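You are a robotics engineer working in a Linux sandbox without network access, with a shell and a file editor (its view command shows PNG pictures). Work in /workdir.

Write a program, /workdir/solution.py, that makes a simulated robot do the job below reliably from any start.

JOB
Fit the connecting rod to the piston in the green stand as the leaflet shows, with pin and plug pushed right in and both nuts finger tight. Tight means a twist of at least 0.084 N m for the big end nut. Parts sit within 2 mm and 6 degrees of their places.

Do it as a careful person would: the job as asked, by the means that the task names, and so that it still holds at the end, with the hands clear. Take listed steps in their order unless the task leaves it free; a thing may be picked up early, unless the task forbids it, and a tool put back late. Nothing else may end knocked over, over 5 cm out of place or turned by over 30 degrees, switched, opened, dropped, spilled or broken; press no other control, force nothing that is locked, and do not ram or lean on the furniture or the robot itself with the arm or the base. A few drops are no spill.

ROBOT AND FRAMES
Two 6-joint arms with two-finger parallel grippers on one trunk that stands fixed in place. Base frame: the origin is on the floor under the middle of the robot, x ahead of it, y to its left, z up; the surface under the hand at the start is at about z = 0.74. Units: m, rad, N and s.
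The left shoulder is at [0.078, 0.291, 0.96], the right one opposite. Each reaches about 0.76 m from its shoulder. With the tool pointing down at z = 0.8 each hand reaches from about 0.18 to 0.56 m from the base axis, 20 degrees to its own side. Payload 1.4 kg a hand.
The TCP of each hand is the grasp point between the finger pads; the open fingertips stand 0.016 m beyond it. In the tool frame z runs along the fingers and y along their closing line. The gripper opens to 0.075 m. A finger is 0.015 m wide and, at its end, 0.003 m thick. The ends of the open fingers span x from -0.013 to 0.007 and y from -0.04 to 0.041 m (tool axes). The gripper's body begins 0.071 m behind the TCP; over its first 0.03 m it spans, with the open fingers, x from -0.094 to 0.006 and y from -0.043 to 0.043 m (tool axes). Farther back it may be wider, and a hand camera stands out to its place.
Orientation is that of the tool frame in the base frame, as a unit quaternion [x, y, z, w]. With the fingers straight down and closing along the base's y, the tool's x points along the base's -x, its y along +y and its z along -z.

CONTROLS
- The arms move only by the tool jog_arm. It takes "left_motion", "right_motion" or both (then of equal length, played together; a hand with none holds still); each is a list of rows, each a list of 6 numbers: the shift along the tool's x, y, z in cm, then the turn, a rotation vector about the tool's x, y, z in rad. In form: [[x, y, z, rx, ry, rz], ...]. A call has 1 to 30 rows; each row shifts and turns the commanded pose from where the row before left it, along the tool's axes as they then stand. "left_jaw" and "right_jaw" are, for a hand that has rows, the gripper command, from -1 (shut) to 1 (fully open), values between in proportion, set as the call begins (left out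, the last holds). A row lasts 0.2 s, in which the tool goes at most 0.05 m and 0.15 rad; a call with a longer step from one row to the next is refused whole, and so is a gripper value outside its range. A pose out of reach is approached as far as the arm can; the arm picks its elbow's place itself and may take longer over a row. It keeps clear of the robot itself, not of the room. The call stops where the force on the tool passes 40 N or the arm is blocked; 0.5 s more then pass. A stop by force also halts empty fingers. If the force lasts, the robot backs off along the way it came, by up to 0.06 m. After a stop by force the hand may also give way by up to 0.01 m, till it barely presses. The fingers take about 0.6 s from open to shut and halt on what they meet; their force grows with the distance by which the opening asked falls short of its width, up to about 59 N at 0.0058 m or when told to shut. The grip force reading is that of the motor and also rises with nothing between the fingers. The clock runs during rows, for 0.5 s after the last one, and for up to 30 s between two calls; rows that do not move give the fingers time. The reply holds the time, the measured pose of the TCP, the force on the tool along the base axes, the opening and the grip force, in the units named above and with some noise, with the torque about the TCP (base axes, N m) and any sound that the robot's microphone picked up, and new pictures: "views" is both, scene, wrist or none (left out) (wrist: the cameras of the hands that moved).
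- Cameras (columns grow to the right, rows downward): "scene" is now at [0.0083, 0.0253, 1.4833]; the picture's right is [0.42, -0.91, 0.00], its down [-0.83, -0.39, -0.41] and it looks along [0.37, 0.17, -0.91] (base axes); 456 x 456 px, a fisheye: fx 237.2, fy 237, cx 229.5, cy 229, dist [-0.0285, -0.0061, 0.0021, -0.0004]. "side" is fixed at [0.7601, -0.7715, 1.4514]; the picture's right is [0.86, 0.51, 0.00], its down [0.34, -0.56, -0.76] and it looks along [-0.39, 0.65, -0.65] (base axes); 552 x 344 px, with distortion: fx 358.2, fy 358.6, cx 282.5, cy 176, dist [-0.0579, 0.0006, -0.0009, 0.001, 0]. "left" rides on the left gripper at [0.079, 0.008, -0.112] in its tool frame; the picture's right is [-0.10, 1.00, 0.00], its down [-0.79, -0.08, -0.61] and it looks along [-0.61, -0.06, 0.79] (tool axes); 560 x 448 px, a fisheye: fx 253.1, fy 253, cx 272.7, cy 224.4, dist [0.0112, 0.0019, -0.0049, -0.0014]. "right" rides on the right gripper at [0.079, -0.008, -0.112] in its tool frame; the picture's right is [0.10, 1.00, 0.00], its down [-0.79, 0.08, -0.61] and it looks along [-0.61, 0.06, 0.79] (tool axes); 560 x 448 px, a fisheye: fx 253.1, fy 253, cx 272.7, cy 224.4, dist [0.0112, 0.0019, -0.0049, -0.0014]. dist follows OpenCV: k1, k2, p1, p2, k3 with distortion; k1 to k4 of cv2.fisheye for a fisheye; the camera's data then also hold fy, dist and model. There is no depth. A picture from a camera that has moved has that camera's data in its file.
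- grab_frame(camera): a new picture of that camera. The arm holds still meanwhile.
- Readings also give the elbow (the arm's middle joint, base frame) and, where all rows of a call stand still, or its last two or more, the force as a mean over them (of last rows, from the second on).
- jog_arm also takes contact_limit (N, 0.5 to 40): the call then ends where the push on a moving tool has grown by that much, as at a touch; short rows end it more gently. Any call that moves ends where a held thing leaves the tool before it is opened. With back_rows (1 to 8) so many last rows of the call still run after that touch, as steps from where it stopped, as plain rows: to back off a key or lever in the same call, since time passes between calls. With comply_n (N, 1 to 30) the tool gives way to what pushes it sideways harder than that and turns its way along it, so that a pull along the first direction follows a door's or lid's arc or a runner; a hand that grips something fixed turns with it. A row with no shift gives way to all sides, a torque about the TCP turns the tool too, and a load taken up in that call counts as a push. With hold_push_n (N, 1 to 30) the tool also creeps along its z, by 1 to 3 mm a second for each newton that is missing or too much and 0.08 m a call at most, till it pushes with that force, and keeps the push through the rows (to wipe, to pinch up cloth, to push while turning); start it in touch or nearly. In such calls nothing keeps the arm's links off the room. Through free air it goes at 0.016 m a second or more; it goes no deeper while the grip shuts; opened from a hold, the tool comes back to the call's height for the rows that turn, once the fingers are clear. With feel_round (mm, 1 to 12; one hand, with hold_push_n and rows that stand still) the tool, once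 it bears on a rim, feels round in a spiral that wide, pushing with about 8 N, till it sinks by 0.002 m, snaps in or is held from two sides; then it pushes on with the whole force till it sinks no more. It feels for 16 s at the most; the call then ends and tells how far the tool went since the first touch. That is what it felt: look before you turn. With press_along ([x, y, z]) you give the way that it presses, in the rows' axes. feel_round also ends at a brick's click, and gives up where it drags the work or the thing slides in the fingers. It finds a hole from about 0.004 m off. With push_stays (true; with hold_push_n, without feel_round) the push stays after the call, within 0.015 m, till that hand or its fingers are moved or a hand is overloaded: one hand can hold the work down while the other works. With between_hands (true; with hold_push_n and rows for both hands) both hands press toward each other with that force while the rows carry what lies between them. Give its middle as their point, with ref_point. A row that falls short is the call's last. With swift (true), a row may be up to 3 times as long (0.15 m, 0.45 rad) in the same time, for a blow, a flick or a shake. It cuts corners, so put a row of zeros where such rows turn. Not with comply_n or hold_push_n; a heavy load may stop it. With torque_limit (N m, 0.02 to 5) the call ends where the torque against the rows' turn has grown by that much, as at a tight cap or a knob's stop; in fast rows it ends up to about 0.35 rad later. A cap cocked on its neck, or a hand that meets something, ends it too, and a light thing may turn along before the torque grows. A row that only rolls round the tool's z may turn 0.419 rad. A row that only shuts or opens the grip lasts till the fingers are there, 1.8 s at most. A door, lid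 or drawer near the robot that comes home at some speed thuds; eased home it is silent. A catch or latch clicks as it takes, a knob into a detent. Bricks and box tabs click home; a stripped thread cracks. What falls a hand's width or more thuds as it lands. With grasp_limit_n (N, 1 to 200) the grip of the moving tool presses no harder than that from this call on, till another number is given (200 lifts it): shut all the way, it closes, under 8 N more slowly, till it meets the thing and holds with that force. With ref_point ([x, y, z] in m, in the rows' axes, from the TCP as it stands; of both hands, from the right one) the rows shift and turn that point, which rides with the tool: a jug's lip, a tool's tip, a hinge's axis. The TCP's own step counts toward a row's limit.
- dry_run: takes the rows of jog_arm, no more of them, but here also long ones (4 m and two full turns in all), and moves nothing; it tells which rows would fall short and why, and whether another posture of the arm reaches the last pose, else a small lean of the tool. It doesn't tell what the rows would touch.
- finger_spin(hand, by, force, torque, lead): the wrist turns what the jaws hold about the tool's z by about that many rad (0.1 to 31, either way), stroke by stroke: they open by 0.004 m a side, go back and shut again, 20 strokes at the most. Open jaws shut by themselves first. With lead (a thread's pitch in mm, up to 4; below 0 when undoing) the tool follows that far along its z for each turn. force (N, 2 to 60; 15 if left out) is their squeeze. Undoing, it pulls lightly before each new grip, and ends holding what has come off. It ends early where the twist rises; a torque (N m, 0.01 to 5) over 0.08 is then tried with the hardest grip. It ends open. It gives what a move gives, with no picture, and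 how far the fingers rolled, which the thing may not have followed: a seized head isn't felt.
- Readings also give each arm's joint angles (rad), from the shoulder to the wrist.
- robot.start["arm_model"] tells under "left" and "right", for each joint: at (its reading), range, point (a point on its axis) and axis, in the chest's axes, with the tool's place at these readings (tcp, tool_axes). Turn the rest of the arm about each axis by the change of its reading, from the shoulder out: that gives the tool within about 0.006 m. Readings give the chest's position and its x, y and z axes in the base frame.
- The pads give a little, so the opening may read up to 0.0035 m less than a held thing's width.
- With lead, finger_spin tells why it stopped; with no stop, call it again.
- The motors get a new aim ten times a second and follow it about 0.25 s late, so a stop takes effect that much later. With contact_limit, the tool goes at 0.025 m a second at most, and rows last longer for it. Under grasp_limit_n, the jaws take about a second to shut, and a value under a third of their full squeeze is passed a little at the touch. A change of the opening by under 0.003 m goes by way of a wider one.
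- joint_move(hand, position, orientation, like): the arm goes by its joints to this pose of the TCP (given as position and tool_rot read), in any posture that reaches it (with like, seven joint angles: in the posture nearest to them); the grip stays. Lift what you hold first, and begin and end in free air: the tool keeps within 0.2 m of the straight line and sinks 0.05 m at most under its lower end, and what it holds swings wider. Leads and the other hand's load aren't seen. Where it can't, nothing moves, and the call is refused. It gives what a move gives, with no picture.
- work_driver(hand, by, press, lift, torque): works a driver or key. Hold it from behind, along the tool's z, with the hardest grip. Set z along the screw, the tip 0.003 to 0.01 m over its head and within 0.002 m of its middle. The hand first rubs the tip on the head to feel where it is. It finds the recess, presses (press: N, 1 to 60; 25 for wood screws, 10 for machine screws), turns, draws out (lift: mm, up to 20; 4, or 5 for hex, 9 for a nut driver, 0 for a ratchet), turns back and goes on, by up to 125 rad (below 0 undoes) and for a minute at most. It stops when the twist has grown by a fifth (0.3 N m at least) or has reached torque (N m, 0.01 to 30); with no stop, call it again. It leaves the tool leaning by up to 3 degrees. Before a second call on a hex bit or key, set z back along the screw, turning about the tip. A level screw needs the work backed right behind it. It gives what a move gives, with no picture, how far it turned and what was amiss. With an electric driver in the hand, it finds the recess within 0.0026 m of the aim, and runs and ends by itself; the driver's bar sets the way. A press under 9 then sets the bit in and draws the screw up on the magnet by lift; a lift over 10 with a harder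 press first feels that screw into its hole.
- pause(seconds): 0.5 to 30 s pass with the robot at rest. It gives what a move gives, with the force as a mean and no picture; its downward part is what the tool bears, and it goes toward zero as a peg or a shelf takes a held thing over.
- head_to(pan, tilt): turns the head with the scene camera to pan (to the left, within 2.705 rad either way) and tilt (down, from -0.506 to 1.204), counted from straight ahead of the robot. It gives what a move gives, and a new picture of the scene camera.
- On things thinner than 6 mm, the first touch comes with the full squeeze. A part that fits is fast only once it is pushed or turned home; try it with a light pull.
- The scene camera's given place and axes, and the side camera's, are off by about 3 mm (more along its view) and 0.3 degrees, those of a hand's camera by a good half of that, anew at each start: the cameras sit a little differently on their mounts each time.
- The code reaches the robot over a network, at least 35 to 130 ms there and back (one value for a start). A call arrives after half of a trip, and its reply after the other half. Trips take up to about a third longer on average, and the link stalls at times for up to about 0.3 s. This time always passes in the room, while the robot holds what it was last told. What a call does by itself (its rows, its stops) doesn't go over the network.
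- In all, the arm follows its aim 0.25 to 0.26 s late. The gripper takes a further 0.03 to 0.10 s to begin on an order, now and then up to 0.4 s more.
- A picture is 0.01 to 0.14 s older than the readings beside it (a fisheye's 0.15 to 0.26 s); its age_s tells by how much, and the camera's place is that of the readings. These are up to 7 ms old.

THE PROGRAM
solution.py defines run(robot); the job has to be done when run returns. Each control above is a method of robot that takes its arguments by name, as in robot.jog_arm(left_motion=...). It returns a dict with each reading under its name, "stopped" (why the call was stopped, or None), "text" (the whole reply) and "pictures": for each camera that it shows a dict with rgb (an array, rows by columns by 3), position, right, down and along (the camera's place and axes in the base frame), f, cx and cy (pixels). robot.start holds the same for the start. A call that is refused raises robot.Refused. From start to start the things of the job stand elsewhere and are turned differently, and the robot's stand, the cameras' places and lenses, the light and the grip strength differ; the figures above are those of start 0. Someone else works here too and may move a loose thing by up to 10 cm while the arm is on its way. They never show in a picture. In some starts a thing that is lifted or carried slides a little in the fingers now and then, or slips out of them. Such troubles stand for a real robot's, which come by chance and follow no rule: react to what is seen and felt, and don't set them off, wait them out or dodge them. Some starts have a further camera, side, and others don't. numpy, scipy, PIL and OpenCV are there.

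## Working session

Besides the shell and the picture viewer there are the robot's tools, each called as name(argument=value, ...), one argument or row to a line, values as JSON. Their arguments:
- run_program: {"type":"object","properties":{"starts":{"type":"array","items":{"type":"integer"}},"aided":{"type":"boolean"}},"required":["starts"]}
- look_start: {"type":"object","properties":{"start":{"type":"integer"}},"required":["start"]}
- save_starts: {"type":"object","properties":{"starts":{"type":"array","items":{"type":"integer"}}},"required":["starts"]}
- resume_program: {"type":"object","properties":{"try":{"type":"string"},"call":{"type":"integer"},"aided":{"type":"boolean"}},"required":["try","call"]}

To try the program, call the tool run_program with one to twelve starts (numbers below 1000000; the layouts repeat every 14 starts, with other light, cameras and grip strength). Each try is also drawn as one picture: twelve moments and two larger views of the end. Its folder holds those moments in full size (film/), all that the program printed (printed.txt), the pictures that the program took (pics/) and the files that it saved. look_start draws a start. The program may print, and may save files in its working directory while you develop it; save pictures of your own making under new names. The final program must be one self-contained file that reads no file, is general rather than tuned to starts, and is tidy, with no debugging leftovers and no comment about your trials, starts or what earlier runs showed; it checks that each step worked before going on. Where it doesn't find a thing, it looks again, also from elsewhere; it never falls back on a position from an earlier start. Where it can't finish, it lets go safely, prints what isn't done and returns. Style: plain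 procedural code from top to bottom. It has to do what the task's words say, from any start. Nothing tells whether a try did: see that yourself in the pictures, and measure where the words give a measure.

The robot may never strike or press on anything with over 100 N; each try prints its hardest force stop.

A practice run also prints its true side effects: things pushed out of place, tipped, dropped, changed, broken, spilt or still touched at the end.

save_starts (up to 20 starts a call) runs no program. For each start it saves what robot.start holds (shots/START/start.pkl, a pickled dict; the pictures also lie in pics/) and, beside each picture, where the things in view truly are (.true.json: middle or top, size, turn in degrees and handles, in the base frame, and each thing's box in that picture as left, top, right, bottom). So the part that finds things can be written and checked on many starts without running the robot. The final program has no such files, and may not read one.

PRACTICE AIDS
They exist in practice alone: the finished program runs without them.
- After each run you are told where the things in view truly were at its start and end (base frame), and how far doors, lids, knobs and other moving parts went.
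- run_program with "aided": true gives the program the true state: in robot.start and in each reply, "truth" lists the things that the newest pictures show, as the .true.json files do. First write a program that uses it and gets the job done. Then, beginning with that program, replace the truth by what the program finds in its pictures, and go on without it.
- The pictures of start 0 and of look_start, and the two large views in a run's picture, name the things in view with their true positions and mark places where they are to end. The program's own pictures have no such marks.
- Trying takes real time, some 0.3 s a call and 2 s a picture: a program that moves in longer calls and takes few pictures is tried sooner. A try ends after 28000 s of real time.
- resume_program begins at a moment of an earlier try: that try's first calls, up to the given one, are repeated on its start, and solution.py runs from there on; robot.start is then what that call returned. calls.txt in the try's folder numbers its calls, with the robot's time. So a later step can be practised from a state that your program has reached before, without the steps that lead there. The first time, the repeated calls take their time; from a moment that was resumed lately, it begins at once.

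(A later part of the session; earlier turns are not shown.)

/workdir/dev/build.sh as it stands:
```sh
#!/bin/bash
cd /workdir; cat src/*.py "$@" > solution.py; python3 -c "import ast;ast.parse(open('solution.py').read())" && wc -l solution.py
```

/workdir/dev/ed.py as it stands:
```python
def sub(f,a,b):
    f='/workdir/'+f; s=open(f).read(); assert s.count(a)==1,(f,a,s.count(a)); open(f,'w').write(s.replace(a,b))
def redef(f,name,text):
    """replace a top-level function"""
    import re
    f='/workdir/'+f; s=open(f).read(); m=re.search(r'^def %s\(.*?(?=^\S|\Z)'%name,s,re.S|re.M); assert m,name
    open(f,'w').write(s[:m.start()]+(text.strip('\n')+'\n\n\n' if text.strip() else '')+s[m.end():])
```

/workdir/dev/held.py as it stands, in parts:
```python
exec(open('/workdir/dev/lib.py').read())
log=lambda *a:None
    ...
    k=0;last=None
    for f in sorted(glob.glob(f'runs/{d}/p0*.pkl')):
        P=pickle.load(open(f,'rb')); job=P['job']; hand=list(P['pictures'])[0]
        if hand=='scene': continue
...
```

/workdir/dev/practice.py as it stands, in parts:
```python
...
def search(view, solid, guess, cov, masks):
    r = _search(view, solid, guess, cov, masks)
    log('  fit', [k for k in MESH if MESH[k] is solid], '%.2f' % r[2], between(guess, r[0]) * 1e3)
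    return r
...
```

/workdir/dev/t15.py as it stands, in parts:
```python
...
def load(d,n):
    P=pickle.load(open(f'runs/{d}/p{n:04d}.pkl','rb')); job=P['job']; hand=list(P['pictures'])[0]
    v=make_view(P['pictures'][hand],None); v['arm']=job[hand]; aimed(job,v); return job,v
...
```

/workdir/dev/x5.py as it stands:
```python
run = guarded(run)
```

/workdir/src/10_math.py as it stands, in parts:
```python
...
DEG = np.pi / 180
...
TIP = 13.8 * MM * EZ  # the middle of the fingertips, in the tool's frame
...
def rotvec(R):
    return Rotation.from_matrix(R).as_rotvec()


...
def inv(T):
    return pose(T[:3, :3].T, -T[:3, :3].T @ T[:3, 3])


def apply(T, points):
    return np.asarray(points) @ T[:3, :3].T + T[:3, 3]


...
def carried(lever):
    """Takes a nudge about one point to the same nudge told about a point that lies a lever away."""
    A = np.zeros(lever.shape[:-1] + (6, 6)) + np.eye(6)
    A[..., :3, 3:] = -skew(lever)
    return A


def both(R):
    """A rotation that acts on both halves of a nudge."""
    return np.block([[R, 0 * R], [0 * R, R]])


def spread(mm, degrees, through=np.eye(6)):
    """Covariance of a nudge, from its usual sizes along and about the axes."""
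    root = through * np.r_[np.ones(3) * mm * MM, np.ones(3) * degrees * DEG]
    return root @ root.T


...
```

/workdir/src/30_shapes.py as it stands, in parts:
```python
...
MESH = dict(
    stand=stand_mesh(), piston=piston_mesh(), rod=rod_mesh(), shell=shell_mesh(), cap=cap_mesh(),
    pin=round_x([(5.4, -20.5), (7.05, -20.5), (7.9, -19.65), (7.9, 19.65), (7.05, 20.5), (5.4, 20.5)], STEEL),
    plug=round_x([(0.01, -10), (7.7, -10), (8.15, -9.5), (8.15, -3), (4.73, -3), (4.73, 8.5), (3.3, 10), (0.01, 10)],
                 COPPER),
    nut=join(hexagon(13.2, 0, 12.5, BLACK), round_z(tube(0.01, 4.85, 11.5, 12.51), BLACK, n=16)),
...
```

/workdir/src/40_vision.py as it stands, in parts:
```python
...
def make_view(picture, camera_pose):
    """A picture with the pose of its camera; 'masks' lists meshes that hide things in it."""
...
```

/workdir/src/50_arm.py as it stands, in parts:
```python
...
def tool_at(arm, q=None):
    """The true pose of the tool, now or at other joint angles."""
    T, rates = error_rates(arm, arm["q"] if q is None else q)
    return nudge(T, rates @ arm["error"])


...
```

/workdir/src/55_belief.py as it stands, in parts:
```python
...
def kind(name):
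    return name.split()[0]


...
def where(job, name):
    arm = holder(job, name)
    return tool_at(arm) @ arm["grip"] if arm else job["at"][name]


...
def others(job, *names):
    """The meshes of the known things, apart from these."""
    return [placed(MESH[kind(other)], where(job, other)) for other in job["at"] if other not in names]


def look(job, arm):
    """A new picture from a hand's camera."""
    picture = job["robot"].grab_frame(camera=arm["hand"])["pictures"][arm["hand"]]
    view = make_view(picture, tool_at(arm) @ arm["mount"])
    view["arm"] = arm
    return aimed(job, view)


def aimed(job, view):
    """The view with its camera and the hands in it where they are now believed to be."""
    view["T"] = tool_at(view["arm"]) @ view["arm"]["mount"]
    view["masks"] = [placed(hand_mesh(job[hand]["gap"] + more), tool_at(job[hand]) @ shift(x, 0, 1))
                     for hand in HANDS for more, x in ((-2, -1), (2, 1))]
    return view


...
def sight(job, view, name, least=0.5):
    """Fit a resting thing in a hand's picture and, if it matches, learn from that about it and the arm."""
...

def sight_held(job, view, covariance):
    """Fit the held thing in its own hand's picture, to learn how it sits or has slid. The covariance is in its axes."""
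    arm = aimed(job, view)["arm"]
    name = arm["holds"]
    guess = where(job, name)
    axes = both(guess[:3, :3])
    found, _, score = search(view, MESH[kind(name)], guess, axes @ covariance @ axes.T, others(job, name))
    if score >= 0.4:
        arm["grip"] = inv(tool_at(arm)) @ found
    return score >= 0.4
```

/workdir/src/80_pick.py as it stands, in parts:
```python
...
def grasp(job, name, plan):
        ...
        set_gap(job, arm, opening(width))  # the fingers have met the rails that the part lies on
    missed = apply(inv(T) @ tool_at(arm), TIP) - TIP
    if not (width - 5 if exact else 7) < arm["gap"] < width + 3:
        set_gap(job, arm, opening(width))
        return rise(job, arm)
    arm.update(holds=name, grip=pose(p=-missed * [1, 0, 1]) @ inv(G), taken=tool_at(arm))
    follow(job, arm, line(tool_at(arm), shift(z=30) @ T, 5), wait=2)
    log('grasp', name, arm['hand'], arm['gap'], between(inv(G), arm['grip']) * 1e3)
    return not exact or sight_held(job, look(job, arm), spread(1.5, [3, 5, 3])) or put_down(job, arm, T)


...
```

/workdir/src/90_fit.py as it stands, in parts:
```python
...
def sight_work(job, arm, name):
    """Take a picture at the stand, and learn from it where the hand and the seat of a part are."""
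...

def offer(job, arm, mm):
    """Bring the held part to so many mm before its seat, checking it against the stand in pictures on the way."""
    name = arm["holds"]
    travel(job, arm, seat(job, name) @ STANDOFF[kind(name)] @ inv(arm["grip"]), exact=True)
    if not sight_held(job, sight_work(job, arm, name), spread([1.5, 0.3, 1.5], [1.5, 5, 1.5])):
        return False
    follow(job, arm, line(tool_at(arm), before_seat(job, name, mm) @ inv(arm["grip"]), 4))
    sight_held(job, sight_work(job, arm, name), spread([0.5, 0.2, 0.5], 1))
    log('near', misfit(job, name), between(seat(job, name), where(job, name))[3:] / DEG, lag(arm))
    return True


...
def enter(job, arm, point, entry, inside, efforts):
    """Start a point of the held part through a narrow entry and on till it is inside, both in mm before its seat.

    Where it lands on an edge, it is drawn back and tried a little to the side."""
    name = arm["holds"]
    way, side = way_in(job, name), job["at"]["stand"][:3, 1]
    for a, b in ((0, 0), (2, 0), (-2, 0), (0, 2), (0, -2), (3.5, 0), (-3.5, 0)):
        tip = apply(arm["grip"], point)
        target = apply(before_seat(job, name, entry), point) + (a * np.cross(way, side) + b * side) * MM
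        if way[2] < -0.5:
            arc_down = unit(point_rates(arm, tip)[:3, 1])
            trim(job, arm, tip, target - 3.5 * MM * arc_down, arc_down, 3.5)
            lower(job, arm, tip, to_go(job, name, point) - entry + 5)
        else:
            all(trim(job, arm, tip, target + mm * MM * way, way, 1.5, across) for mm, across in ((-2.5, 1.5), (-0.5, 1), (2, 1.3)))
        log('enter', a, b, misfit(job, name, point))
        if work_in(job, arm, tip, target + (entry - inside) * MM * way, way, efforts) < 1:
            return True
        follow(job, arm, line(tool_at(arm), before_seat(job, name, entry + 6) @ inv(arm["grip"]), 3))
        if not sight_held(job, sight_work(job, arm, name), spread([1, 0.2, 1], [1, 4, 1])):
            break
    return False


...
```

```bash
cd /workdir; cat dev/lib.py dev/ed.py; cat > dev/held2.py <<'E'
exec(open('/workdir/dev/lib.py').read())
log=lambda *a:None
def sh(job,v,arm,mm,deg):
    name=arm['holds']; g=where(job,name); C=carried(g[:3,3]-apply(tool_at(arm),TIP))@both(g[:3,:3])
    T,_,s=search(v,MESH[kind(name)],g,spread(np.array(mm),np.array(deg),C),others(job,name)); arm['grip']=inv(tool_at(arm))@T; return s
for d in sys.argv[1:]:
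    k=0;last=None; out=''
    for f in sorted(glob.glob(f'runs/{d}/p0*.pkl')):
        P=pickle.load(open(f,'rb')); job=P['job']; hand=list(P['pictures'])[0]
        if hand=='scene': continue
        arm=job[hand]; name=arm['holds']
        k=k+1 if name==last else 0; last=name
        if name!='rod' or k>2: continue
        v=make_view(P['pictures'][hand],None); v['arm']=arm
        if k:
            sight(job,v,'stand'); arm['grip']=G
        else: G0=arm['grip']
        aimed(job,v)
        s=sh(job,v,arm,*[([1.2,0.6,1.5],[1,3,1]),([0.2,0.3,1.5],[1,0.25,0.2]),([0.07,0.1,.5],[.3,0.08,0.07])][k]); G=arm['grip']; D=inv(G0)@G
        W=where(job,'rod'); t=[t for t in P['truth'] if 'conn' in t['name']]
        out+=' | %.2f %s%s'%(s,D[:3,3]*1e3,rotvec(D[:3,:3])/DEG)
        if t: out+=' tilt %.1f/%s'%(np.degrees(np.arccos(abs(W[2,0]))),t[0]['tilt'])
    print(d[-4:],out.replace('  ',' ').replace('0.','.'))
E
python3 dev/held2.py $(cd runs; ls -d 033_* 030_* 028_*)
```

```text
import pickle,glob,json,os,sys,time
for f in sorted(glob.glob('/workdir/src/*.py')): exec(compile(open(f).read(),f,'exec'))
np.set_printoptions(precision=1,suppress=True,linewidth=220)
_s=open('/workdir/dev/vt.py').read(); exec(_s[_s.index('def draw'):_s.index('def bundle')])
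def sub(f,a,b):
    f='/workdir/'+f; s=open(f).read(); assert s.count(a)==1,(f,a,s.count(a)); open(f,'w').write(s.replace(a,b))
def redef(f,name,text):
    """replace a top-level function"""
    import re
    f='/workdir/'+f; s=open(f).read(); m=re.search(r'^def %s\(.*?(?=^\S|\Z)'%name,s,re.S|re.M); assert m,name
    open(f,'w').write(s[:m.start()]+(text.strip('\n')+'\n\n\n' if text.strip() else '')+s[m.end():])
art1  | .81 [ 1.4 -.1 .2][-.1 -2.5 .2] tilt 2.8/90 | .66 [ 1.3 -.2 .1][-.1 -2.5 .3] tilt 89.3/2 | .63 [ 1.3 -.2 .1][-.2 -2.5 .3] tilt 89.3/2
art3 
art6  | .77 [.4 .3 1.2][ .1 -.6 -.2] tilt .5/89 | .59 [ .4 -.2 1.2][-.1 -.5 -.2] tilt 89.6/1 | .56 [ .4 -.2 1.1][-.1 -.5 -.2] tilt 88.1/2
art7  | .82 [-.8 .2 .9][ .4 -.3 -.1] tilt .1/90 | .63 [-.8 .5 .3][ .5 -.5 -.1] tilt 89.6/0 | .64 [-.8 .5 .1][ .5 -.5 -.1] tilt 87.9/2
rt12  | .73 [-.2 -.3 .5][-.3 1. -.2] tilt .7/90 | .59 [-.3 -.6 .2][-.4 1. -.2] tilt 88.2/2 | .53 [-.3 -.6 .2][-.3 1. -.2] tilt 88.7/2 | .54 [-3.3 -1.1 1.4][-.8 3.8 -.9] tilt 84.7/6 | .54 [-3.2 -.8 1.8][-.4 3.9 -.9] tilt 89.1/2 | .56 [-3.2 -.8 1.5][-.4 3.9 -.9] tilt 88.5/1
rt17  | .72 [.1 .5 .1][ . -1.  .9] tilt 1.4/89 | .53 [-.1 -.  .4][-.1 -1.  1. ] tilt 89.9/2 | .55 [-.1 .1 .2][-. -1. 1.] tilt 89.2/1
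rt18  | .78 [ 1. -.3 -.6][-.  .4 .5] tilt 1.0/90 | .56 [ .9 .1 -.8][.1 .4 .5] tilt 89.6/1 | .57 [ .9 .2 -.8][.2 .4 .5] tilt 88.1/2
rt21  | .81 [ .2 .4 -. ][ .5 -.1 -. ] tilt .3/90 | .50 [ .2 -.1 -.7][ . -.2 . ] tilt 89.6/0 | .51 [ .2 -. -.8][ .1 -.2 . ] tilt 89.8/0
rt10  | .81 [ .4 -.9 -.5][-.9 -1.6 -.6] tilt 1.3/89 | .51 [ .4 -1.5 -1.1][-1.4 -1.7 -.6] tilt 89.7/0 | .51 [ .4 -1.4 -1.1][-1.3 -1.7 -.6] tilt 88.8/1
rt12  | .72 [.1 .1 .7][-.  .1 .1] tilt .3/90 | .57 [-. -.2 .5][-.2 .1 .1] tilt 89.7/1 | .53 [-.1 -.2 .4][-.2 .1 .1] tilt 88.6/1
rt17  | .81 [ .2 .2 -.2][-.2 -.5 .6] tilt .9/90 | .50 [ .2 -.5 .9][-.7 -.4 .6] tilt 9.0/4 | .48 [ .2 -.5 1. ][-.7 -.4 .6] tilt 87.9/2
rt18  | .81 [ 1.4 -.4 .1][ .1 -.8 -.8] tilt .8/89 | .56 [ 1.3 .1 -.1][ .3 -.8 -.8] tilt 9.0/1 | .57 [ 1.3 .3 -.2][ .5 -.8 -.8] tilt 89.9/1
art2  | .78 [1.5 .4 .5][ .6 -.2 -.1] tilt .2/90 | .62 [1.5 .3 .4][ .4 -.2 -. ] tilt 89.7/1 | .53 [1.5 .4 .3][ .6 -.2 -.1] tilt 87.9/2
rt21  | .82 [ .1 .2 -1.6][ .4 -.1 -.1] tilt .4/90 | .52 [ .2 .6 -1.7][ .6 -.2 -.1] tilt 89.6/1 | .48 [ .2 .7 -1.9][ .8 -.2 -.1] tilt 89.4/1
art8  | .84 [1.1 .7 .5][ .3 -1.2 .2] tilt .8/90 | .64 [.9 .8 .8][ .4 -1.2 .2] tilt 89.8/2 | .68 [.9 .7 .7][ .3 -1.2 .2] tilt 89.1/1
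art9  | .82 [ .2 -.2 .1][-.4 .1 .3] tilt .7/90 | .54 [ .2 -.6 -.2][-.6 .  .3] tilt 89.6/1 | .57 [ .2 -.6 -.3][-.6 .  .3] tilt 88.6/1 | .80 [.2 .1 .2][-.1 -.5 .6] tilt 1.0/89 | .57 [ .1 -.2 . ][-.2 -.5 .6] tilt 89.9/0 | .59 [ .1 -.2 -.2][-.3 -.5 .6] tilt 89.5/0
```

```bash
cd /workdir; python3 - <<'E'
exec(open('dev/ed.py').read())
redef('src/55_belief.py','sight_held','''
def sight_held(job, view, mm, degrees):
    """Fit the held thing in its own hand's picture, to learn how it sits or has slid.

    It may have moved by about so many mm and degrees in its own axes, turning about the fingertips."""
    arm = aimed(job, view)["arm"]
    name = arm["holds"]
    guess = where(job, name)
    axes = carried(guess[:3, 3] - apply(tool_at(arm), TIP)) @ both(guess[:3, :3])
    found, _, score = search(view, MESH[kind(name)], guess, spread(mm, degrees, axes), others(job, name))
    if score >= 0.4:
        arm["grip"] = inv(tool_at(arm)) @ found
    return score >= 0.4
''')
sub('src/80_pick.py','sight_held(job, look(job, arm), spread(1.5, [3, 5, 3]))','sight_held(job, look(job, arm), [1.5, 1, 1.5], [2, 4, 2])')
sub('src/90_fit.py','''def offer(job, arm, mm):''','''def sight_offered(job, arm, doubt):
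    """Check the held part against the stand. The rod's slant and distance are hard to judge there, so they are kept."""
    usual = [(0.2, 0.3, 1.5), (1, 0.25, 0.2)] if arm["holds"] == "rod" else [(1.5, 0.3, 1.5), (1.5, 4, 1.5)]
    return sight_held(job, sight_work(job, arm, arm["holds"]), *doubt * np.array(usual))


def offer(job, arm, mm):''')
sub('src/90_fit.py','''    if not sight_held(job, sight_work(job, arm, name), spread([1.5, 0.3, 1.5], [1.5, 5, 1.5])):
        return False''','''    if not (sight_offered(job, arm, 1) or sight_offered(job, arm, 3)):
        return False''')
sub('src/90_fit.py','''sight_held(job, sight_work(job, arm, name), spread([0.5, 0.2, 0.5], 1))''','sight_offered(job, arm, 0.35)')
sub('src/90_fit.py','''sight_held(job, sight_work(job, arm, name), spread([1, 0.2, 1], [1, 4, 1]))''','sight_offered(job, arm, 0.7)')
E
dev/build.sh dev/practice.py dev/x5.py; python3 dev/names.py solution.py; cat dev/mock.py | head -40; grep -n "limit" dev/practice.py
```

```text
2067 solution.py
unused ['force', 'os', 'restore']
# kinematic mock: no pictures, perfect arm
exec(open('/workdir/dev/lib.py').read())
import copy,traceback
V=dict(n=0,rows=0,verbose=False,notes=[])
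def log(*a):
    if V['verbose']: print(*a)
    if a[0] in('plan',): V['notes'].append(' '.join(str(x) for x in a[1:3])+('*' if a[0]=='plan' and a[3] is not None else ''))
checkpoint=truth=lag=lambda *a:None
def command_for(arm,q,way,torque=0.): return q
def anchor(job,arm,T): pass
SAG=SAG*0
def send(job,arm,commands,gap=None,wait=0,rest=0,**o):
    arm['q']=np.array(commands)[-1].copy() if len(commands) else arm['q']; V['n']+=1; V['rows']+=len(commands)+wait+rest+2.5
    if gap is not None: arm['gap']=gap or V.get('width',12)
    return True
def look(job,arm): return dict(arm=arm)
def sight(job,view,name,least=.5):
    if name in SEAT and 'rod' in job['at'] and norm(misfit(job,name))<10 and V.get('turned'): job['at'][name]=seat(job,name)
    return True
def sight_held(*a): return True
def locate(job,name):
    if racked(job,name): return
    T=job['at'][name]; k=kind(name); rest=RESTS[k][tips_needed(name,T)][0]; c=middle(name,T)
    ax=0 if k in('plug','pin') or k=='nut' else 2 if k=='rod' or tips_needed(name,T)==1 else 1
    N=turn(EZ*(bearing(T[:3,ax])-bearing(rest[:3,ax])))@rest; job['at'][name]=pose(p=(c-middle(name,N))*[1,1,0]+EZ*BENCH)@N
def copper_in_mouth(*a): return True
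_grasp=grasp
def grasp(job,name,plan): V['width']=plan['width']-1; return _grasp(job,name,plan)
_stroke=stroke
def stroke(*a): _stroke(*a); V['turned']=True; return True
def layouts():
    J=pickle.load(open('/workdir/dev/layouts.pkl','rb'))
    for s in (12,13): J[s]=copy.deepcopy(J[0])
    for s,job in J.items():
        job.update(fallen=[],tried=[],bringer={},robot=type('R',(),dict(Refused=KeyboardInterrupt))); job['furniture'].append((shift(z=960), ((-200, -450, -185), (178, 450, -95)))); job['cov']=np.eye(2*len(ERROR_MEAN)+60)*1e-6
        for h in HANDS: job[h].update(command=None,friction=np.zeros((2,6)),slack=np.zeros(6),error=ERROR_MEAN+ERROR_SPREAD*np.random.default_rng(int(os.environ.get('SEED',0))).normal(size=36)*('SEED' in os.environ))
        D={}
        for f in glob.glob(f'/workdir/shots/{s}/pics/*.true.json')+glob.glob(f'/workdir/shots/{s+14}/pics/*.true.json'):
            X=json.load(open(f)); X=X if isinstance(X,list) else X.get('things',X)
            for t in X:
11:            if time.time() - DEV['t0'] > DEV.get('limit', 2500): raise RuntimeError('dev time limit')
```

```bash
cd /workdir; sed -i "s/DEV.get('limit', 2500)/DEV.get('limit', 4800)/" dev/practice.py; dev/build.sh dev/practice.py dev/x5.py; timeout 500 python3 dev/mock.py 0 2>&1 | tail -3; cp -r src old/src_034; df -h /workdir | tail -1
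```

```text
2067 solution.py
0 3s 160 378.20000000000005 ['rod right 1.7*', 'rod left 0.4', 'pin right 0.6', 'plug right 0.4', 'shell left 0.4', 'cap left 0.9', 'nut 1 right 0.7', 'nut 2 right 0.6']
/dev/vda        252G  6.2G   76G   8% /
```

run_program(
  starts=[98,99,100,101,102,103,105,106,107,108,109,111],
  aided=true,
)

```text
start 98: the program ran to its end; ended at 2678 s after 1038 calls; force stops 0; side effects: none; picture: runs/034_start98/film.png
truly, at the start (base frame, m): connecting rod middle [0.432, 0.104, 0.749], turned -76.0 degrees; gudgeon pin middle [0.45, -0.119, 0.758], turned -76.0 degrees; pin plug middle [0.462, -0.163, 0.758], turned -76.0 degrees; bearing shell middle [0.437, -0.025, 0.75], turned 27.0 degrees; rod cap middle [0.402, 0.307, 0.752], turned -13.0 degrees; big end nut middle [0.645, -0.196, 0.746], turned 20.0 degrees; big end nut middle [0.617, -0.313, 0.746], turned 2.0 degrees; engine piston middle [0.57, 0.0, 0.781], turned -90.0 degrees; pin block middle [0.462, -0.167, 0.747], turned -76.0 degrees
truly, at the end (base frame, m): connecting rod middle [0.57, 0.0, 0.852], turned 90.0 degrees; gudgeon pin middle [0.57, 0.0, 0.786], turned -90.0 degrees; pin plug middle [0.55, 0.0, 0.786], turned -90.0 degrees; bearing shell middle [0.569, 0.0, 0.881], turned 90.0 degrees; rod cap middle [0.57, 0.0, 0.903], turned -89.0 degrees; big end nut middle [0.57, 0.026, 0.921], turned -26.0 degrees; big end nut middle [0.57, -0.026, 0.921], turned -30.0 degrees
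Trying again: the rod slipped out of the fingers.
Trying again: the rod slipped out of the fingers.
Trying again: the nut 2 was not found.
Trying again: the nut 2 was not found.
Trying again: the nut 2 was not found.
Trying again: the nut 2 was not found.
Trying again: the nut 2 was not found.
Trying again: the nut 2 was not found.
Stopped: the nut 2 would not go home. Not fitted: nut 2.

start 99: the program ran to its end; ended at 1884 s after 658 calls; force stops 0; side effects: none; picture: runs/034_start99/film.png
truly, at the start (base frame, m): connecting rod middle [0.581, 0.2, 0.749], turned -121.0 degrees; gudgeon pin middle [0.436, -0.129, 0.758], turned -91.0 degrees; pin plug middle [0.437, -0.174, 0.758], turned -91.0 degrees; bearing shell middle [0.626, 0.074, 0.75], turned 19.0 degrees; rod cap middle [0.429, -0.03, 0.752], turned 163.0 degrees; big end nut middle [0.684, -0.016, 0.746], turned 102.0 degrees; big end nut middle [0.504, -0.106, 0.746], turned -47.0 degrees; engine piston middle [0.57, 0.0, 0.781], turned -90.0 degrees; pin block middle [0.435, -0.179, 0.747], turned -91.0 degrees
truly, at the end (base frame, m): connecting rod middle [0.57, 0.0, 0.852], turned 90.0 degrees; gudgeon pin middle [0.569, 0.0, 0.786], turned -90.0 degrees; pin plug middle [0.547, 0.0, 0.786], turned -90.0 degrees; bearing shell middle [0.571, 0.0, 0.881], turned 90.0 degrees; rod cap middle [0.297, -0.161, 0.773], turned 95.0 degrees; big end nut middle [0.684, -0.016, 0.746], turned 102.0 degrees; big end nut middle [0.504, -0.106, 0.746], turned -47.0 degrees
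Trying again: the cap slipped out of the fingers.
Trying again: the cap was not found.
Trying again: the cap was not found.
Trying again: the cap was not found.
Trying again: the cap was not found.
Trying again: the cap was not found.
Trying again: the cap was not found.
Stopped: the cap would not go home. Not fitted: cap, nut 1, nut 2.

start 100: the program ran to its end; ended at 1512 s after 652 calls; force stops 0; side effects: none; picture: runs/034_start100/film.png
truly, at the start (base frame, m): connecting rod middle [0.411, 0.254, 0.749], turned -76.0 degrees; gudgeon pin middle [0.365, -0.002, 0.758], turned -65.0 degrees; pin plug middle [0.385, -0.043, 0.758], turned -65.0 degrees; bearing shell middle [0.309, 0.02, 0.75], turned -62.0 degrees; rod cap middle [0.493, 0.14, 0.752], turned 133.0 degrees; big end nut middle [0.551, -0.01, 0.746], turned -55.0 degrees; big end nut middle [0.621, -0.073, 0.746], turned 149.0 degrees; pin block middle [0.386, -0.047, 0.747], turned -65.0 degrees; engine piston middle [0.57, 0.1, 0.781], turned -90.0 degrees
truly, at the end (base frame, m): connecting rod middle [0.57, 0.1, 0.852], turned 90.0 degrees; gudgeon pin middle [0.571, 0.1, 0.786], turned -90.0 degrees; pin plug middle [0.552, 0.1, 0.786], turned -90.0 degrees; bearing shell middle [0.57, 0.1, 0.881], turned -90.0 degrees; rod cap middle [0.57, 0.1, 0.903], turned 91.0 degrees; big end nut middle [0.57, 0.126, 0.921], turned -95.0 degrees; big end nut middle [0.57, 0.074, 0.921], turned 156.0 degrees
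Trying again: the shell slipped out of the fingers.
Trying again: the shell slipped out of the fingers.
All parts are fitted.

start 101: the program ran to its end; ended at 1090 s after 453 calls; force stops 0; side effects: none; picture: runs/034_start101/film.png
truly, at the start (base frame, m): connecting rod middle [0.7, -0.204, 0.749], turned -167.0 degrees; gudgeon pin middle [0.424, -0.385, 0.758], turned -151.0 degrees; pin plug middle [0.385, -0.408, 0.758], turned -151.0 degrees; bearing shell middle [0.489, -0.236, 0.75], turned 116.0 degrees; rod cap middle [0.523, -0.075, 0.752], turned -8.0 degrees; big end nut middle [0.505, -0.475, 0.746], turned 134.0 degrees; pin block middle [0.381, -0.409, 0.747], turned -151.0 degrees; leaflet middle [0.482, -0.719, 0.873], turned -131.0 degrees
truly, at the end (base frame, m): connecting rod middle [0.545, -0.333, 0.852], turned 45.0 degrees; gudgeon pin middle [0.545, -0.333, 0.786], turned -135.0 degrees; pin plug middle [0.531, -0.319, 0.786], turned -136.0 degrees; bearing shell middle [0.544, -0.333, 0.881], turned 45.0 degrees; rod cap middle [0.545, -0.333, 0.903], turned -135.0 degrees; big end nut middle [0.563, -0.314, 0.921], turned -178.0 degrees; big end nut middle [0.526, -0.351, 0.921], turned 55.0 degrees; pin block middle [0.381, -0.409, 0.747], turned -151.0 degrees; leaflet middle [0.482, -0.719, 0.873], turned -131.0 degrees; engine piston middle [0.545, -0.333, 0.781], turned -135.0 degrees
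All parts are fitted.

start 102: the program ran to its end; ended at 1238 s after 531 calls; force stops 0; side effects: none; picture: runs/034_start102/film.png
truly, at the start (base frame, m): connecting rod middle [0.368, 0.232, 0.749], turned -36.0 degrees; gudgeon pin middle [0.422, 0.086, 0.758], turned -33.0 degrees; pin plug middle [0.461, 0.062, 0.758], turned -33.0 degrees; bearing shell middle [0.482, 0.218, 0.75], turned 19.0 degrees; rod cap middle [0.573, 0.408, 0.752], turned -13.0 degrees; big end nut middle [0.719, 0.219, 0.746], turned 84.0 degrees; big end nut middle [0.683, 0.078, 0.746], turned -76.0 degrees; engine piston middle [0.545, 0.262, 0.781], turned -45.0 degrees; pin block middle [0.464, 0.059, 0.747], turned -33.0 degrees
truly, at the end (base frame, m): connecting rod middle [0.544, 0.262, 0.852], turned 134.0 degrees; gudgeon pin middle [0.541, 0.258, 0.786], turned -45.0 degrees; pin plug middle [0.429, 0.2, 0.747], turned -16.0 degrees; bearing shell middle [0.544, 0.262, 0.881], turned 134.0 degrees; rod cap middle [0.544, 0.262, 0.903], turned -45.0 degrees; big end nut middle [0.562, 0.243, 0.921], turned 53.0 degrees; big end nut middle [0.526, 0.28, 0.921], turned -61.0 degrees
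Stopped: the plug would not stay home. Not fitted: plug.

start 103: the program ran to its end; ended at 1298 s after 574 calls; force stops 0; side effects: none; picture: runs/034_start103/film.png
truly, at the start (base frame, m): connecting rod middle [0.53, 0.142, 0.749], turned -72.0 degrees; gudgeon pin middle [0.436, -0.085, 0.758], turned -87.0 degrees; pin plug middle [0.44, -0.13, 0.758], turned -87.0 degrees; bearing shell middle [0.423, -0.322, 0.75], turned -19.0 degrees; rod cap middle [0.59, 0.316, 0.752], turned -42.0 degrees; big end nut middle [0.644, -0.079, 0.746], turned -97.0 degrees; big end nut middle [0.493, -0.285, 0.746], turned -155.0 degrees; pin block middle [0.439, -0.134, 0.747], turned -87.0 degrees; engine piston middle [0.57, 0.0, 0.781], turned -90.0 degrees
truly, at the end (base frame, m): connecting rod middle [0.57, 0.0, 0.852], turned 90.0 degrees; gudgeon pin middle [0.571, 0.0, 0.786], turned -91.0 degrees; pin plug middle [0.551, 0.0, 0.786], turned -93.0 degrees; bearing shell middle [0.57, 0.0, 0.881], turned -90.0 degrees; rod cap middle [0.57, 0.0, 0.903], turned -90.0 degrees; big end nut middle [0.57, -0.026, 0.921], turned -149.0 degrees; big end nut middle [0.57, 0.026, 0.921], turned -144.0 degrees
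All parts are fitted.

start 105: the program ran to its end; ended at 1361 s after 569 calls; force stops 0; side effects: none; picture: runs/034_start105/film.png
truly, at the start (base frame, m): connecting rod middle [0.487, 0.26, 0.749], turned -97.0 degrees; gudgeon pin middle [0.457, -0.018, 0.758], turned -60.0 degrees; pin plug middle [0.481, -0.056, 0.758], turned -60.0 degrees; bearing shell middle [0.523, 0.087, 0.75], turned 61.0 degrees; rod cap middle [0.437, 0.156, 0.752], turned -84.0 degrees; big end nut middle [0.608, 0.025, 0.746], turned 167.0 degrees; big end nut middle [0.669, -0.094, 0.746], turned 72.0 degrees; pin block middle [0.482, -0.061, 0.747], turned -60.0 degrees; engine piston middle [0.62, 0.15, 0.781], turned -90.0 degrees
truly, at the end (base frame, m): connecting rod middle [0.62, 0.15, 0.852], turned 90.0 degrees; gudgeon pin middle [0.621, 0.15, 0.786], turned -90.0 degrees; pin plug middle [0.601, 0.15, 0.786], turned -89.0 degrees; bearing shell middle [0.621, 0.15, 0.881], turned 90.0 degrees; rod cap middle [0.62, 0.15, 0.903], turned -89.0 degrees; big end nut middle [0.62, 0.176, 0.921], turned 172.0 degrees; big end nut middle [0.62, 0.124, 0.921], turned 49.0 degrees
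All parts are fitted.

start 106: the program ran to its end; ended at 1422 s after 634 calls; force stops 0; side effects: none; picture: runs/034_start106/film.png
truly, at the start (base frame, m): connecting rod middle [0.507, 0.19, 0.749], turned -105.0 degrees; gudgeon pin middle [0.447, -0.136, 0.758], turned -128.0 degrees; pin plug middle [0.42, -0.173, 0.758], turned -128.0 degrees; bearing shell middle [0.503, -0.012, 0.75], turned -164.0 degrees; rod cap middle [0.404, -0.006, 0.752], turned -28.0 degrees; big end nut middle [0.568, -0.135, 0.746], turned 93.0 degrees; big end nut middle [0.546, -0.205, 0.746], turned -139.0 degrees; pin block middle [0.417, -0.175, 0.747], turned -128.0 degrees; engine piston middle [0.57, 0.0, 0.781], turned -90.0 degrees
truly, at the end (base frame, m): connecting rod middle [0.57, 0.0, 0.852], turned 90.0 degrees; gudgeon pin middle [0.571, 0.0, 0.786], turned -90.0 degrees; pin plug middle [0.551, 0.0, 0.786], turned -32.0 degrees; bearing shell middle [0.57, 0.0, 0.881], turned -90.0 degrees; rod cap middle [0.57, 0.0, 0.903], turned -91.0 degrees; big end nut middle [0.57, -0.026, 0.921], turned 28.0 degrees; big end nut middle [0.57, 0.026, 0.921], turned 154.0 degrees
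All parts are fitted.

start 107: the program ran to its end; ended at 1947 s after 793 calls; force stops 0; side effects: none; picture: runs/034_start107/film.png
truly, at the start (base frame, m): connecting rod middle [0.668, 0.229, 0.749], turned -100.0 degrees; gudgeon pin middle [0.347, -0.01, 0.758], turned -74.0 degrees; pin plug middle [0.361, -0.053, 0.758], turned -74.0 degrees; bearing shell middle [0.484, -0.006, 0.75], turned -88.0 degrees; rod cap middle [0.454, 0.188, 0.752], turned -21.0 degrees; big end nut middle [0.523, -0.089, 0.746], turned -86.0 degrees; big end nut middle [0.521, -0.161, 0.746], turned -56.0 degrees
truly, at the end (base frame, m): connecting rod middle [0.57, 0.1, 0.852], turned 90.0 degrees; gudgeon pin middle [0.57, 0.1, 0.786], turned -90.0 degrees; pin plug middle [0.549, 0.1, 0.786], turned -90.0 degrees; bearing shell middle [0.57, 0.1, 0.881], turned -90.0 degrees; rod cap middle [0.57, 0.1, 0.903], turned -89.0 degrees; big end nut middle [0.57, 0.126, 0.921], turned -77.0 degrees; big end nut middle [0.521, -0.161, 0.746], turned -56.0 degrees
Trying again: the nut 1 was not found.
Trying again: the nut 1 was not found.
Trying again: the nut 1 was not found.
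Trying again: the nut 1 was not found.
Trying again: the nut 1 was not found.
Trying again: the nut 1 was not found.
Stopped: the nut 1 would not go home. Not fitted: nut 1, nut 2.

start 108: the program ran to its end; ended at 1461 s after 684 calls; force stops 0; side effects: none; picture: runs/034_start108/film.png
truly, at the start (base frame, m): connecting rod middle [0.459, 0.091, 0.749], turned -107.0 degrees; gudgeon pin middle [0.407, -0.115, 0.758], turned -79.0 degrees; pin plug middle [0.418, -0.159, 0.758], turned -79.0 degrees; bearing shell middle [0.539, -0.11, 0.75], turned -47.0 degrees; rod cap middle [0.54, 0.319, 0.752], turned -155.0 degrees; big end nut middle [0.62, -0.187, 0.746], turned 132.0 degrees; big end nut middle [0.556, -0.237, 0.746], turned -108.0 degrees; pin block middle [0.417, -0.163, 0.747], turned -79.0 degrees; engine piston middle [0.62, -0.05, 0.781], turned -90.0 degrees
truly, at the end (base frame, m): connecting rod middle [0.62, -0.05, 0.852], turned 89.0 degrees; gudgeon pin middle [0.621, -0.05, 0.786], turned -90.0 degrees; pin plug middle [0.601, -0.05, 0.786], turned -90.0 degrees; bearing shell middle [0.62, -0.05, 0.881], turned -91.0 degrees; rod cap middle [0.62, -0.05, 0.903], turned 89.0 degrees; big end nut middle [0.62, -0.076, 0.921], turned 84.0 degrees; big end nut middle [0.62, -0.024, 0.921], turned -148.0 degrees
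All parts are fitted.

start 109: the program ran to its end; ended at 2177 s after 835 calls; force stops 0; side effects: none; picture: runs/034_start109/film.png
truly, at the start (base frame, m): connecting rod middle [0.543, 0.168, 0.749], turned -82.0 degrees; gudgeon pin middle [0.41, -0.054, 0.758], turned -70.0 degrees; pin plug middle [0.427, -0.095, 0.758], turned -70.0 degrees; bearing shell middle [0.55, -0.166, 0.75], turned 14.0 degrees; rod cap middle [0.689, 0.225, 0.752], turned 160.0 degrees; big end nut middle [0.638, -0.143, 0.746], turned 31.0 degrees; big end nut middle [0.517, -0.16, 0.746], turned 56.0 degrees
truly, at the end (base frame, m): connecting rod middle [0.57, 0.0, 0.852], turned 90.0 degrees; gudgeon pin middle [0.569, 0.0, 0.786], turned -90.0 degrees; pin plug middle [0.55, 0.0, 0.786], turned -90.0 degrees; bearing shell middle [0.57, 0.0, 0.881], turned 90.0 degrees; rod cap middle [0.57, 0.0, 0.903], turned 91.0 degrees; big end nut middle [0.57, 0.026, 0.921], turned -28.0 degrees; big end nut middle [0.517, -0.16, 0.746], turned 56.0 degrees
Trying again: the nut 1 was not found.
Trying again: the nut 1 was not found.
Trying again: the nut 1 was not found.
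Trying again: the nut 1 was not found.
Trying again: the nut 1 was not found.
Trying again: the nut 1 was not found.
Stopped: the nut 1 would not go home. Not fitted: nut 1, nut 2.

start 111: the program ran to its end; ended at 1760 s after 711 calls; force stops 0; side effects: none; picture: runs/034_start111/film.png
truly, at the start (base frame, m): connecting rod middle [0.623, 0.21, 0.749], turned -65.0 degrees; gudgeon pin middle [0.445, -0.099, 0.758], turned -122.0 degrees; pin plug middle [0.422, -0.138, 0.758], turned -122.0 degrees; bearing shell middle [0.625, -0.162, 0.75], turned -13.0 degrees; rod cap middle [0.4, 0.241, 0.752], turned 17.0 degrees; big end nut middle [0.516, -0.149, 0.746], turned -162.0 degrees; big end nut middle [0.523, -0.211, 0.746], turned -138.0 degrees; engine piston middle [0.57, 0.0, 0.781], turned -90.0 degrees; pin block middle [0.418, -0.141, 0.747], turned -122.0 degrees
truly, at the end (base frame, m): connecting rod middle [0.57, 0.0, 0.852], turned 91.0 degrees; gudgeon pin middle [0.569, 0.0, 0.786], turned -89.0 degrees; pin plug middle [0.549, 0.0, 0.786], turned -90.0 degrees; bearing shell middle [0.57, 0.001, 0.881], turned -89.0 degrees; rod cap middle [0.57, 0.0, 0.903], turned 92.0 degrees; big end nut middle [0.57, 0.026, 0.921], turned 152.0 degrees; big end nut middle [0.523, -0.211, 0.746], turned -138.0 degrees
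Trying again: the nut 1 was not found.
Trying again: the nut 1 was not found.
Trying again: the nut 1 was not found.
Trying again: the nut 1 was not found.
Trying again: the nut 1 was not found.
Trying again: the nut 1 was not found.
Stopped: the nut 1 would not go home. Not fitted: nut 1, nut 2.
```

```bash
cd /workdir; for s in 107 109 111; do echo "== $s"; sed -n '/CHECKPOINT nut 1$/,/recognise/p' runs/034_start$s/log.txt | grep -v "fit \[\|trim True\|  back" | cut -d' ' -f1,4- | sed -E 's/  +/ /g' | cut -c1-130 | tail -22; done
```

```text
== 107
[410 stroke [12.1] [ 1.8 3.8 1.5 9.6 1.5 12.9]
[412 stroke [12.1] [ 1. 4.1 0.7 10.5 4.4 11.9]
[414 in_work nut 1 True [ 0. -0.2 4.9] [ 0.7 -0.5 -19.7] [([0.57, 0.126, 0.926], 73.0, 0), ([0.521, -0.161, 0.746], -56.0, 0)]
[415 stroke [12.1] [ 2.1 3.4 0.8 5. -0.6 11.7]
[417 stroke [12.1] [ 1.5 4.5 -1.3 12.2 8.9 15.5]
[419 stroke [12.1] [ 0.9 2.2 -1.2 8.5 -0.5 7.6]
[421 stroke [12.1] [ 1.4 3.1 -1.9 9.5 6.1 8.9]
[423 in_work nut 1 True [0.1 0. 3.2] [ -0.1 0.3 -16.6] [([0.57, 0.126, 0.924], -46.0, 0), ([0.521, -0.161, 0.746], -56.0, 0)]
[424 stroke [12.1] [ 1.1 4.6 -0.7 19. 6.1 15.1]
[426 stroke [12.1] [ 2.4 4. -0.6 11.3 -1.3 9.6]
[428 stroke [12.1] [ 1.5 2.7 0.3 10.9 3.7 8.3]
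[430 stroke [12.1] [ 2.3 3.9 -2.5 10.3 6.5 8.7]
[432 in_work nut 1 True [-0.1 0. 1.6] [ -1.7 0.5 -13.8] [([0.57, 0.126, 0.922], -163.0, 0), ([0.521, -0.161, 0.746], -56.0, 0)]
[435 stroke [12.1 12.1 12.1] [ 2.5 3.9 1.4 6.7 -5.1 11.5]
[440 stroke [12.1 12.1 12.1] [ 2.4 4.4 -0.9 10.3 4.4 13.9]
[446 stroke [12.8 13.2 13.9] [ 2.3 2.2 -1.5 9. 5.4 13.5]
[448 NOTE jog_arm stopped in row 15 (left hand): the held thing left the tool; the commanded pose is now the measured one stopped 
[451 stroke [0. 0. 0.] [ 7. 5.5 7.7 -6.8 -27.6 13.3]
[453 in_work nut 1 True [ 0. -0.4 -0.1] [ 1.6 -0.3 -2.5] [([0.57, 0.126, 0.921], -74.0, 0), ([0.521, -0.161, 0.746], -56.0, 0)]
[457 NOTE jog_arm stopped in row 6 (left hand): the held thing left the tool; the commanded pose is now the measured one stopped i
[458 stroke [12.5 12.1 0. ] [ 3.4 12.7 5.3 8.9 34.9 72.1]
[462 recognise nut 1 1 0
== 109
[393 stroke [12.2] [ 0.5 1.8 -1. -2.7 4.8 4.1]
[395 stroke [12.2] [ 0.6 2.1 -1.3 -2.4 6.3 6.6]
[397 in_work nut 1 True [ 0.3 -0.6 0.8] [ 0.5 -0.4 29.3] [([0.57, 0.026, 0.922], -120.0, 0), ([0.517, -0.16, 0.746], 56.0, 0)]
[400 stroke [12.2 12.2 12.2] [ 0.7 1.9 -1.3 -1.1 5.9 5. ]
[404 stroke [12.2 12.2 12.2] [ 0.4 0.3 0.5 -3. -3.9 -0.3]
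[408 stroke [12.9 13.1 13.8] [ 1.1 1.4 -1.5 0.3 -6.2 5. ]
[411 NOTE jog_arm stopped in row 6 (left hand): the held thing left the tool; the commanded pose is now the measured one stopped i
[413 stroke [12. 0. 0.] [ 10. -0.2 0.2 8.8 -54.5 10.9]
[415 in_work nut 1 True [ 0.4 -0.7 0.5] [-1. 2. 5.6] [([0.57, 0.026, 0.921], -25.0, 0), ([0.517, -0.16, 0.746], 56.0, 0)]
[418 stroke [13.1 13.1 13.8] [ 0.3 -0.8 1. -1.1 1.2 5.8]
[420 NOTE jog_arm stopped in row 18 (left hand): the held thing left the tool; the commanded pose is now the measured one stopped 
[423 stroke [0. 0. 0.] [ 8.1 10.4 -0.3 10. -13.9 29.4]
[427 stroke [13.1 12.9 13.8] [ 0.6 -1.1 0.5 0.8 -0.6 6.7]
[429 NOTE jog_arm stopped in row 17 (left hand): the held thing left the tool; the commanded pose is now the measured one stopped 
[432 stroke [0. 0. 0.] [ 4.8 13.2 2. -4.4 19.7 28.7]
[434 in_work nut 1 True [ 0.4 -0.6 0.4] [-1.2 2.8 3.4] [([0.57, 0.026, 0.921], -27.0, 0), ([0.517, -0.16, 0.746], 56.0, 0)]
[437 stroke [13.3 12.9 13.8] [ 0.8 -1.4 0.5 -4.9 9.8 5.7]
[439 NOTE jog_arm stopped in row 18 (left hand): the held thing left the tool; the commanded pose is now the measured one stopped 
[442 stroke [0. 0. 0.] [ 9.2 7. -3.3 10.3 -26.5 23.7]
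[446 NOTE jog_arm stopped in row 6 (left hand): the held thing left the tool; the commanded pose is now the measured one stopped i
[447 stroke [12.2 12.2 0. ] [ 3.7 15.5 -0.7 3.3 35.1 33.2]
[452 recognise nut 1 2 0
== 111
[353 in_work nut 1 True [ 0.2 -0.4 4.2] [ 0.7 -0.1 -29.2] [([0.57, 0.026, 0.926], -57.0, 0), ([0.523, -0.211, 0.746], -138.0, 0)]
[354 stroke [12.4] [ 1.8 4.9 -1.7 -0.2 15.8 13.9]
[356 stroke [12.2] [ 1.1 3.8 -0.2 -3.5 14.2 8.9]
[358 stroke [12.2] [ 1.9 4.6 1. -10.9 18. 5.4]
[360 stroke [12.4] [ 1.1 5.2 -2. 1.8 19.6 11.9]
[362 in_work nut 1 True [-0.2 0.3 2.8] [ 0. -0.4 30.8] [([0.57, 0.026, 0.924], -178.0, 0), ([0.523, -0.211, 0.746], -138.0, 0)]
[364 stroke [12.2] [ 1.1 0.1 -0.1 -7.8 9.3 3. ]
[367 stroke [12.2] [ 1.7 4.5 1.6 -5.7 11.1 9.8]
[369 stroke [12.2] [ 1.5 5.2 -2.4 3.5 22.1 17. ]
[371 stroke [12.2] [ 0.8 5.5 -1.6 2.4 10. 12.3]
[373 in_work nut 1 True [ 0.2 -0.4 0.7] [ 0.7 -1. -30.5] [([0.57, 0.026, 0.922], 61.0, 0), ([0.523, -0.211, 0.746], -138.0, 0)]
[376 stroke [12.4 12.4 12.2] [ 1.3 5.6 -3.7 4.2 15.6 13.4]
[380 stroke [12.2 12.2 12.2] [ 1.2 4.7 1.1 -11.1 8.9 12. ]
[383 NOTE jog_arm stopped in row 7 (left hand): the held thing left the tool; the commanded pose is now the measured one stopped i
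[385 stroke [11.7 0. 0. ] [ 9.9 8. -4. 11.8 -23.1 23.1]
[391 stroke [13.3 12.6 13.8] [ 1.2 -0.6 -1.8 9.2 6.7 11.2]
[393 in_work nut 1 True [ 0.3 -0.6 0.2] [-1.3 3.1 1.6] [([0.57, 0.026, 0.921], 152.0, 0), ([0.523, -0.211, 0.746], -138.0, 0)]
[395 NOTE jog_arm stopped in row 7 (left hand): the held thing left the tool; the commanded pose is now the measured one stopped i
[397 stroke [12. 0. 0.] [ 10.4 0.9 1. 14.7 -47.2 14.9]
[400 NOTE jog_arm stopped in row 7 (left hand): the held thing left the tool; the commanded pose is now the measured one stopped i
[402 stroke [12. 0. 0.] [ 2.3 14.6 0.8 3.8 33.7 30.6]
[406 recognise nut 1 2 0
```

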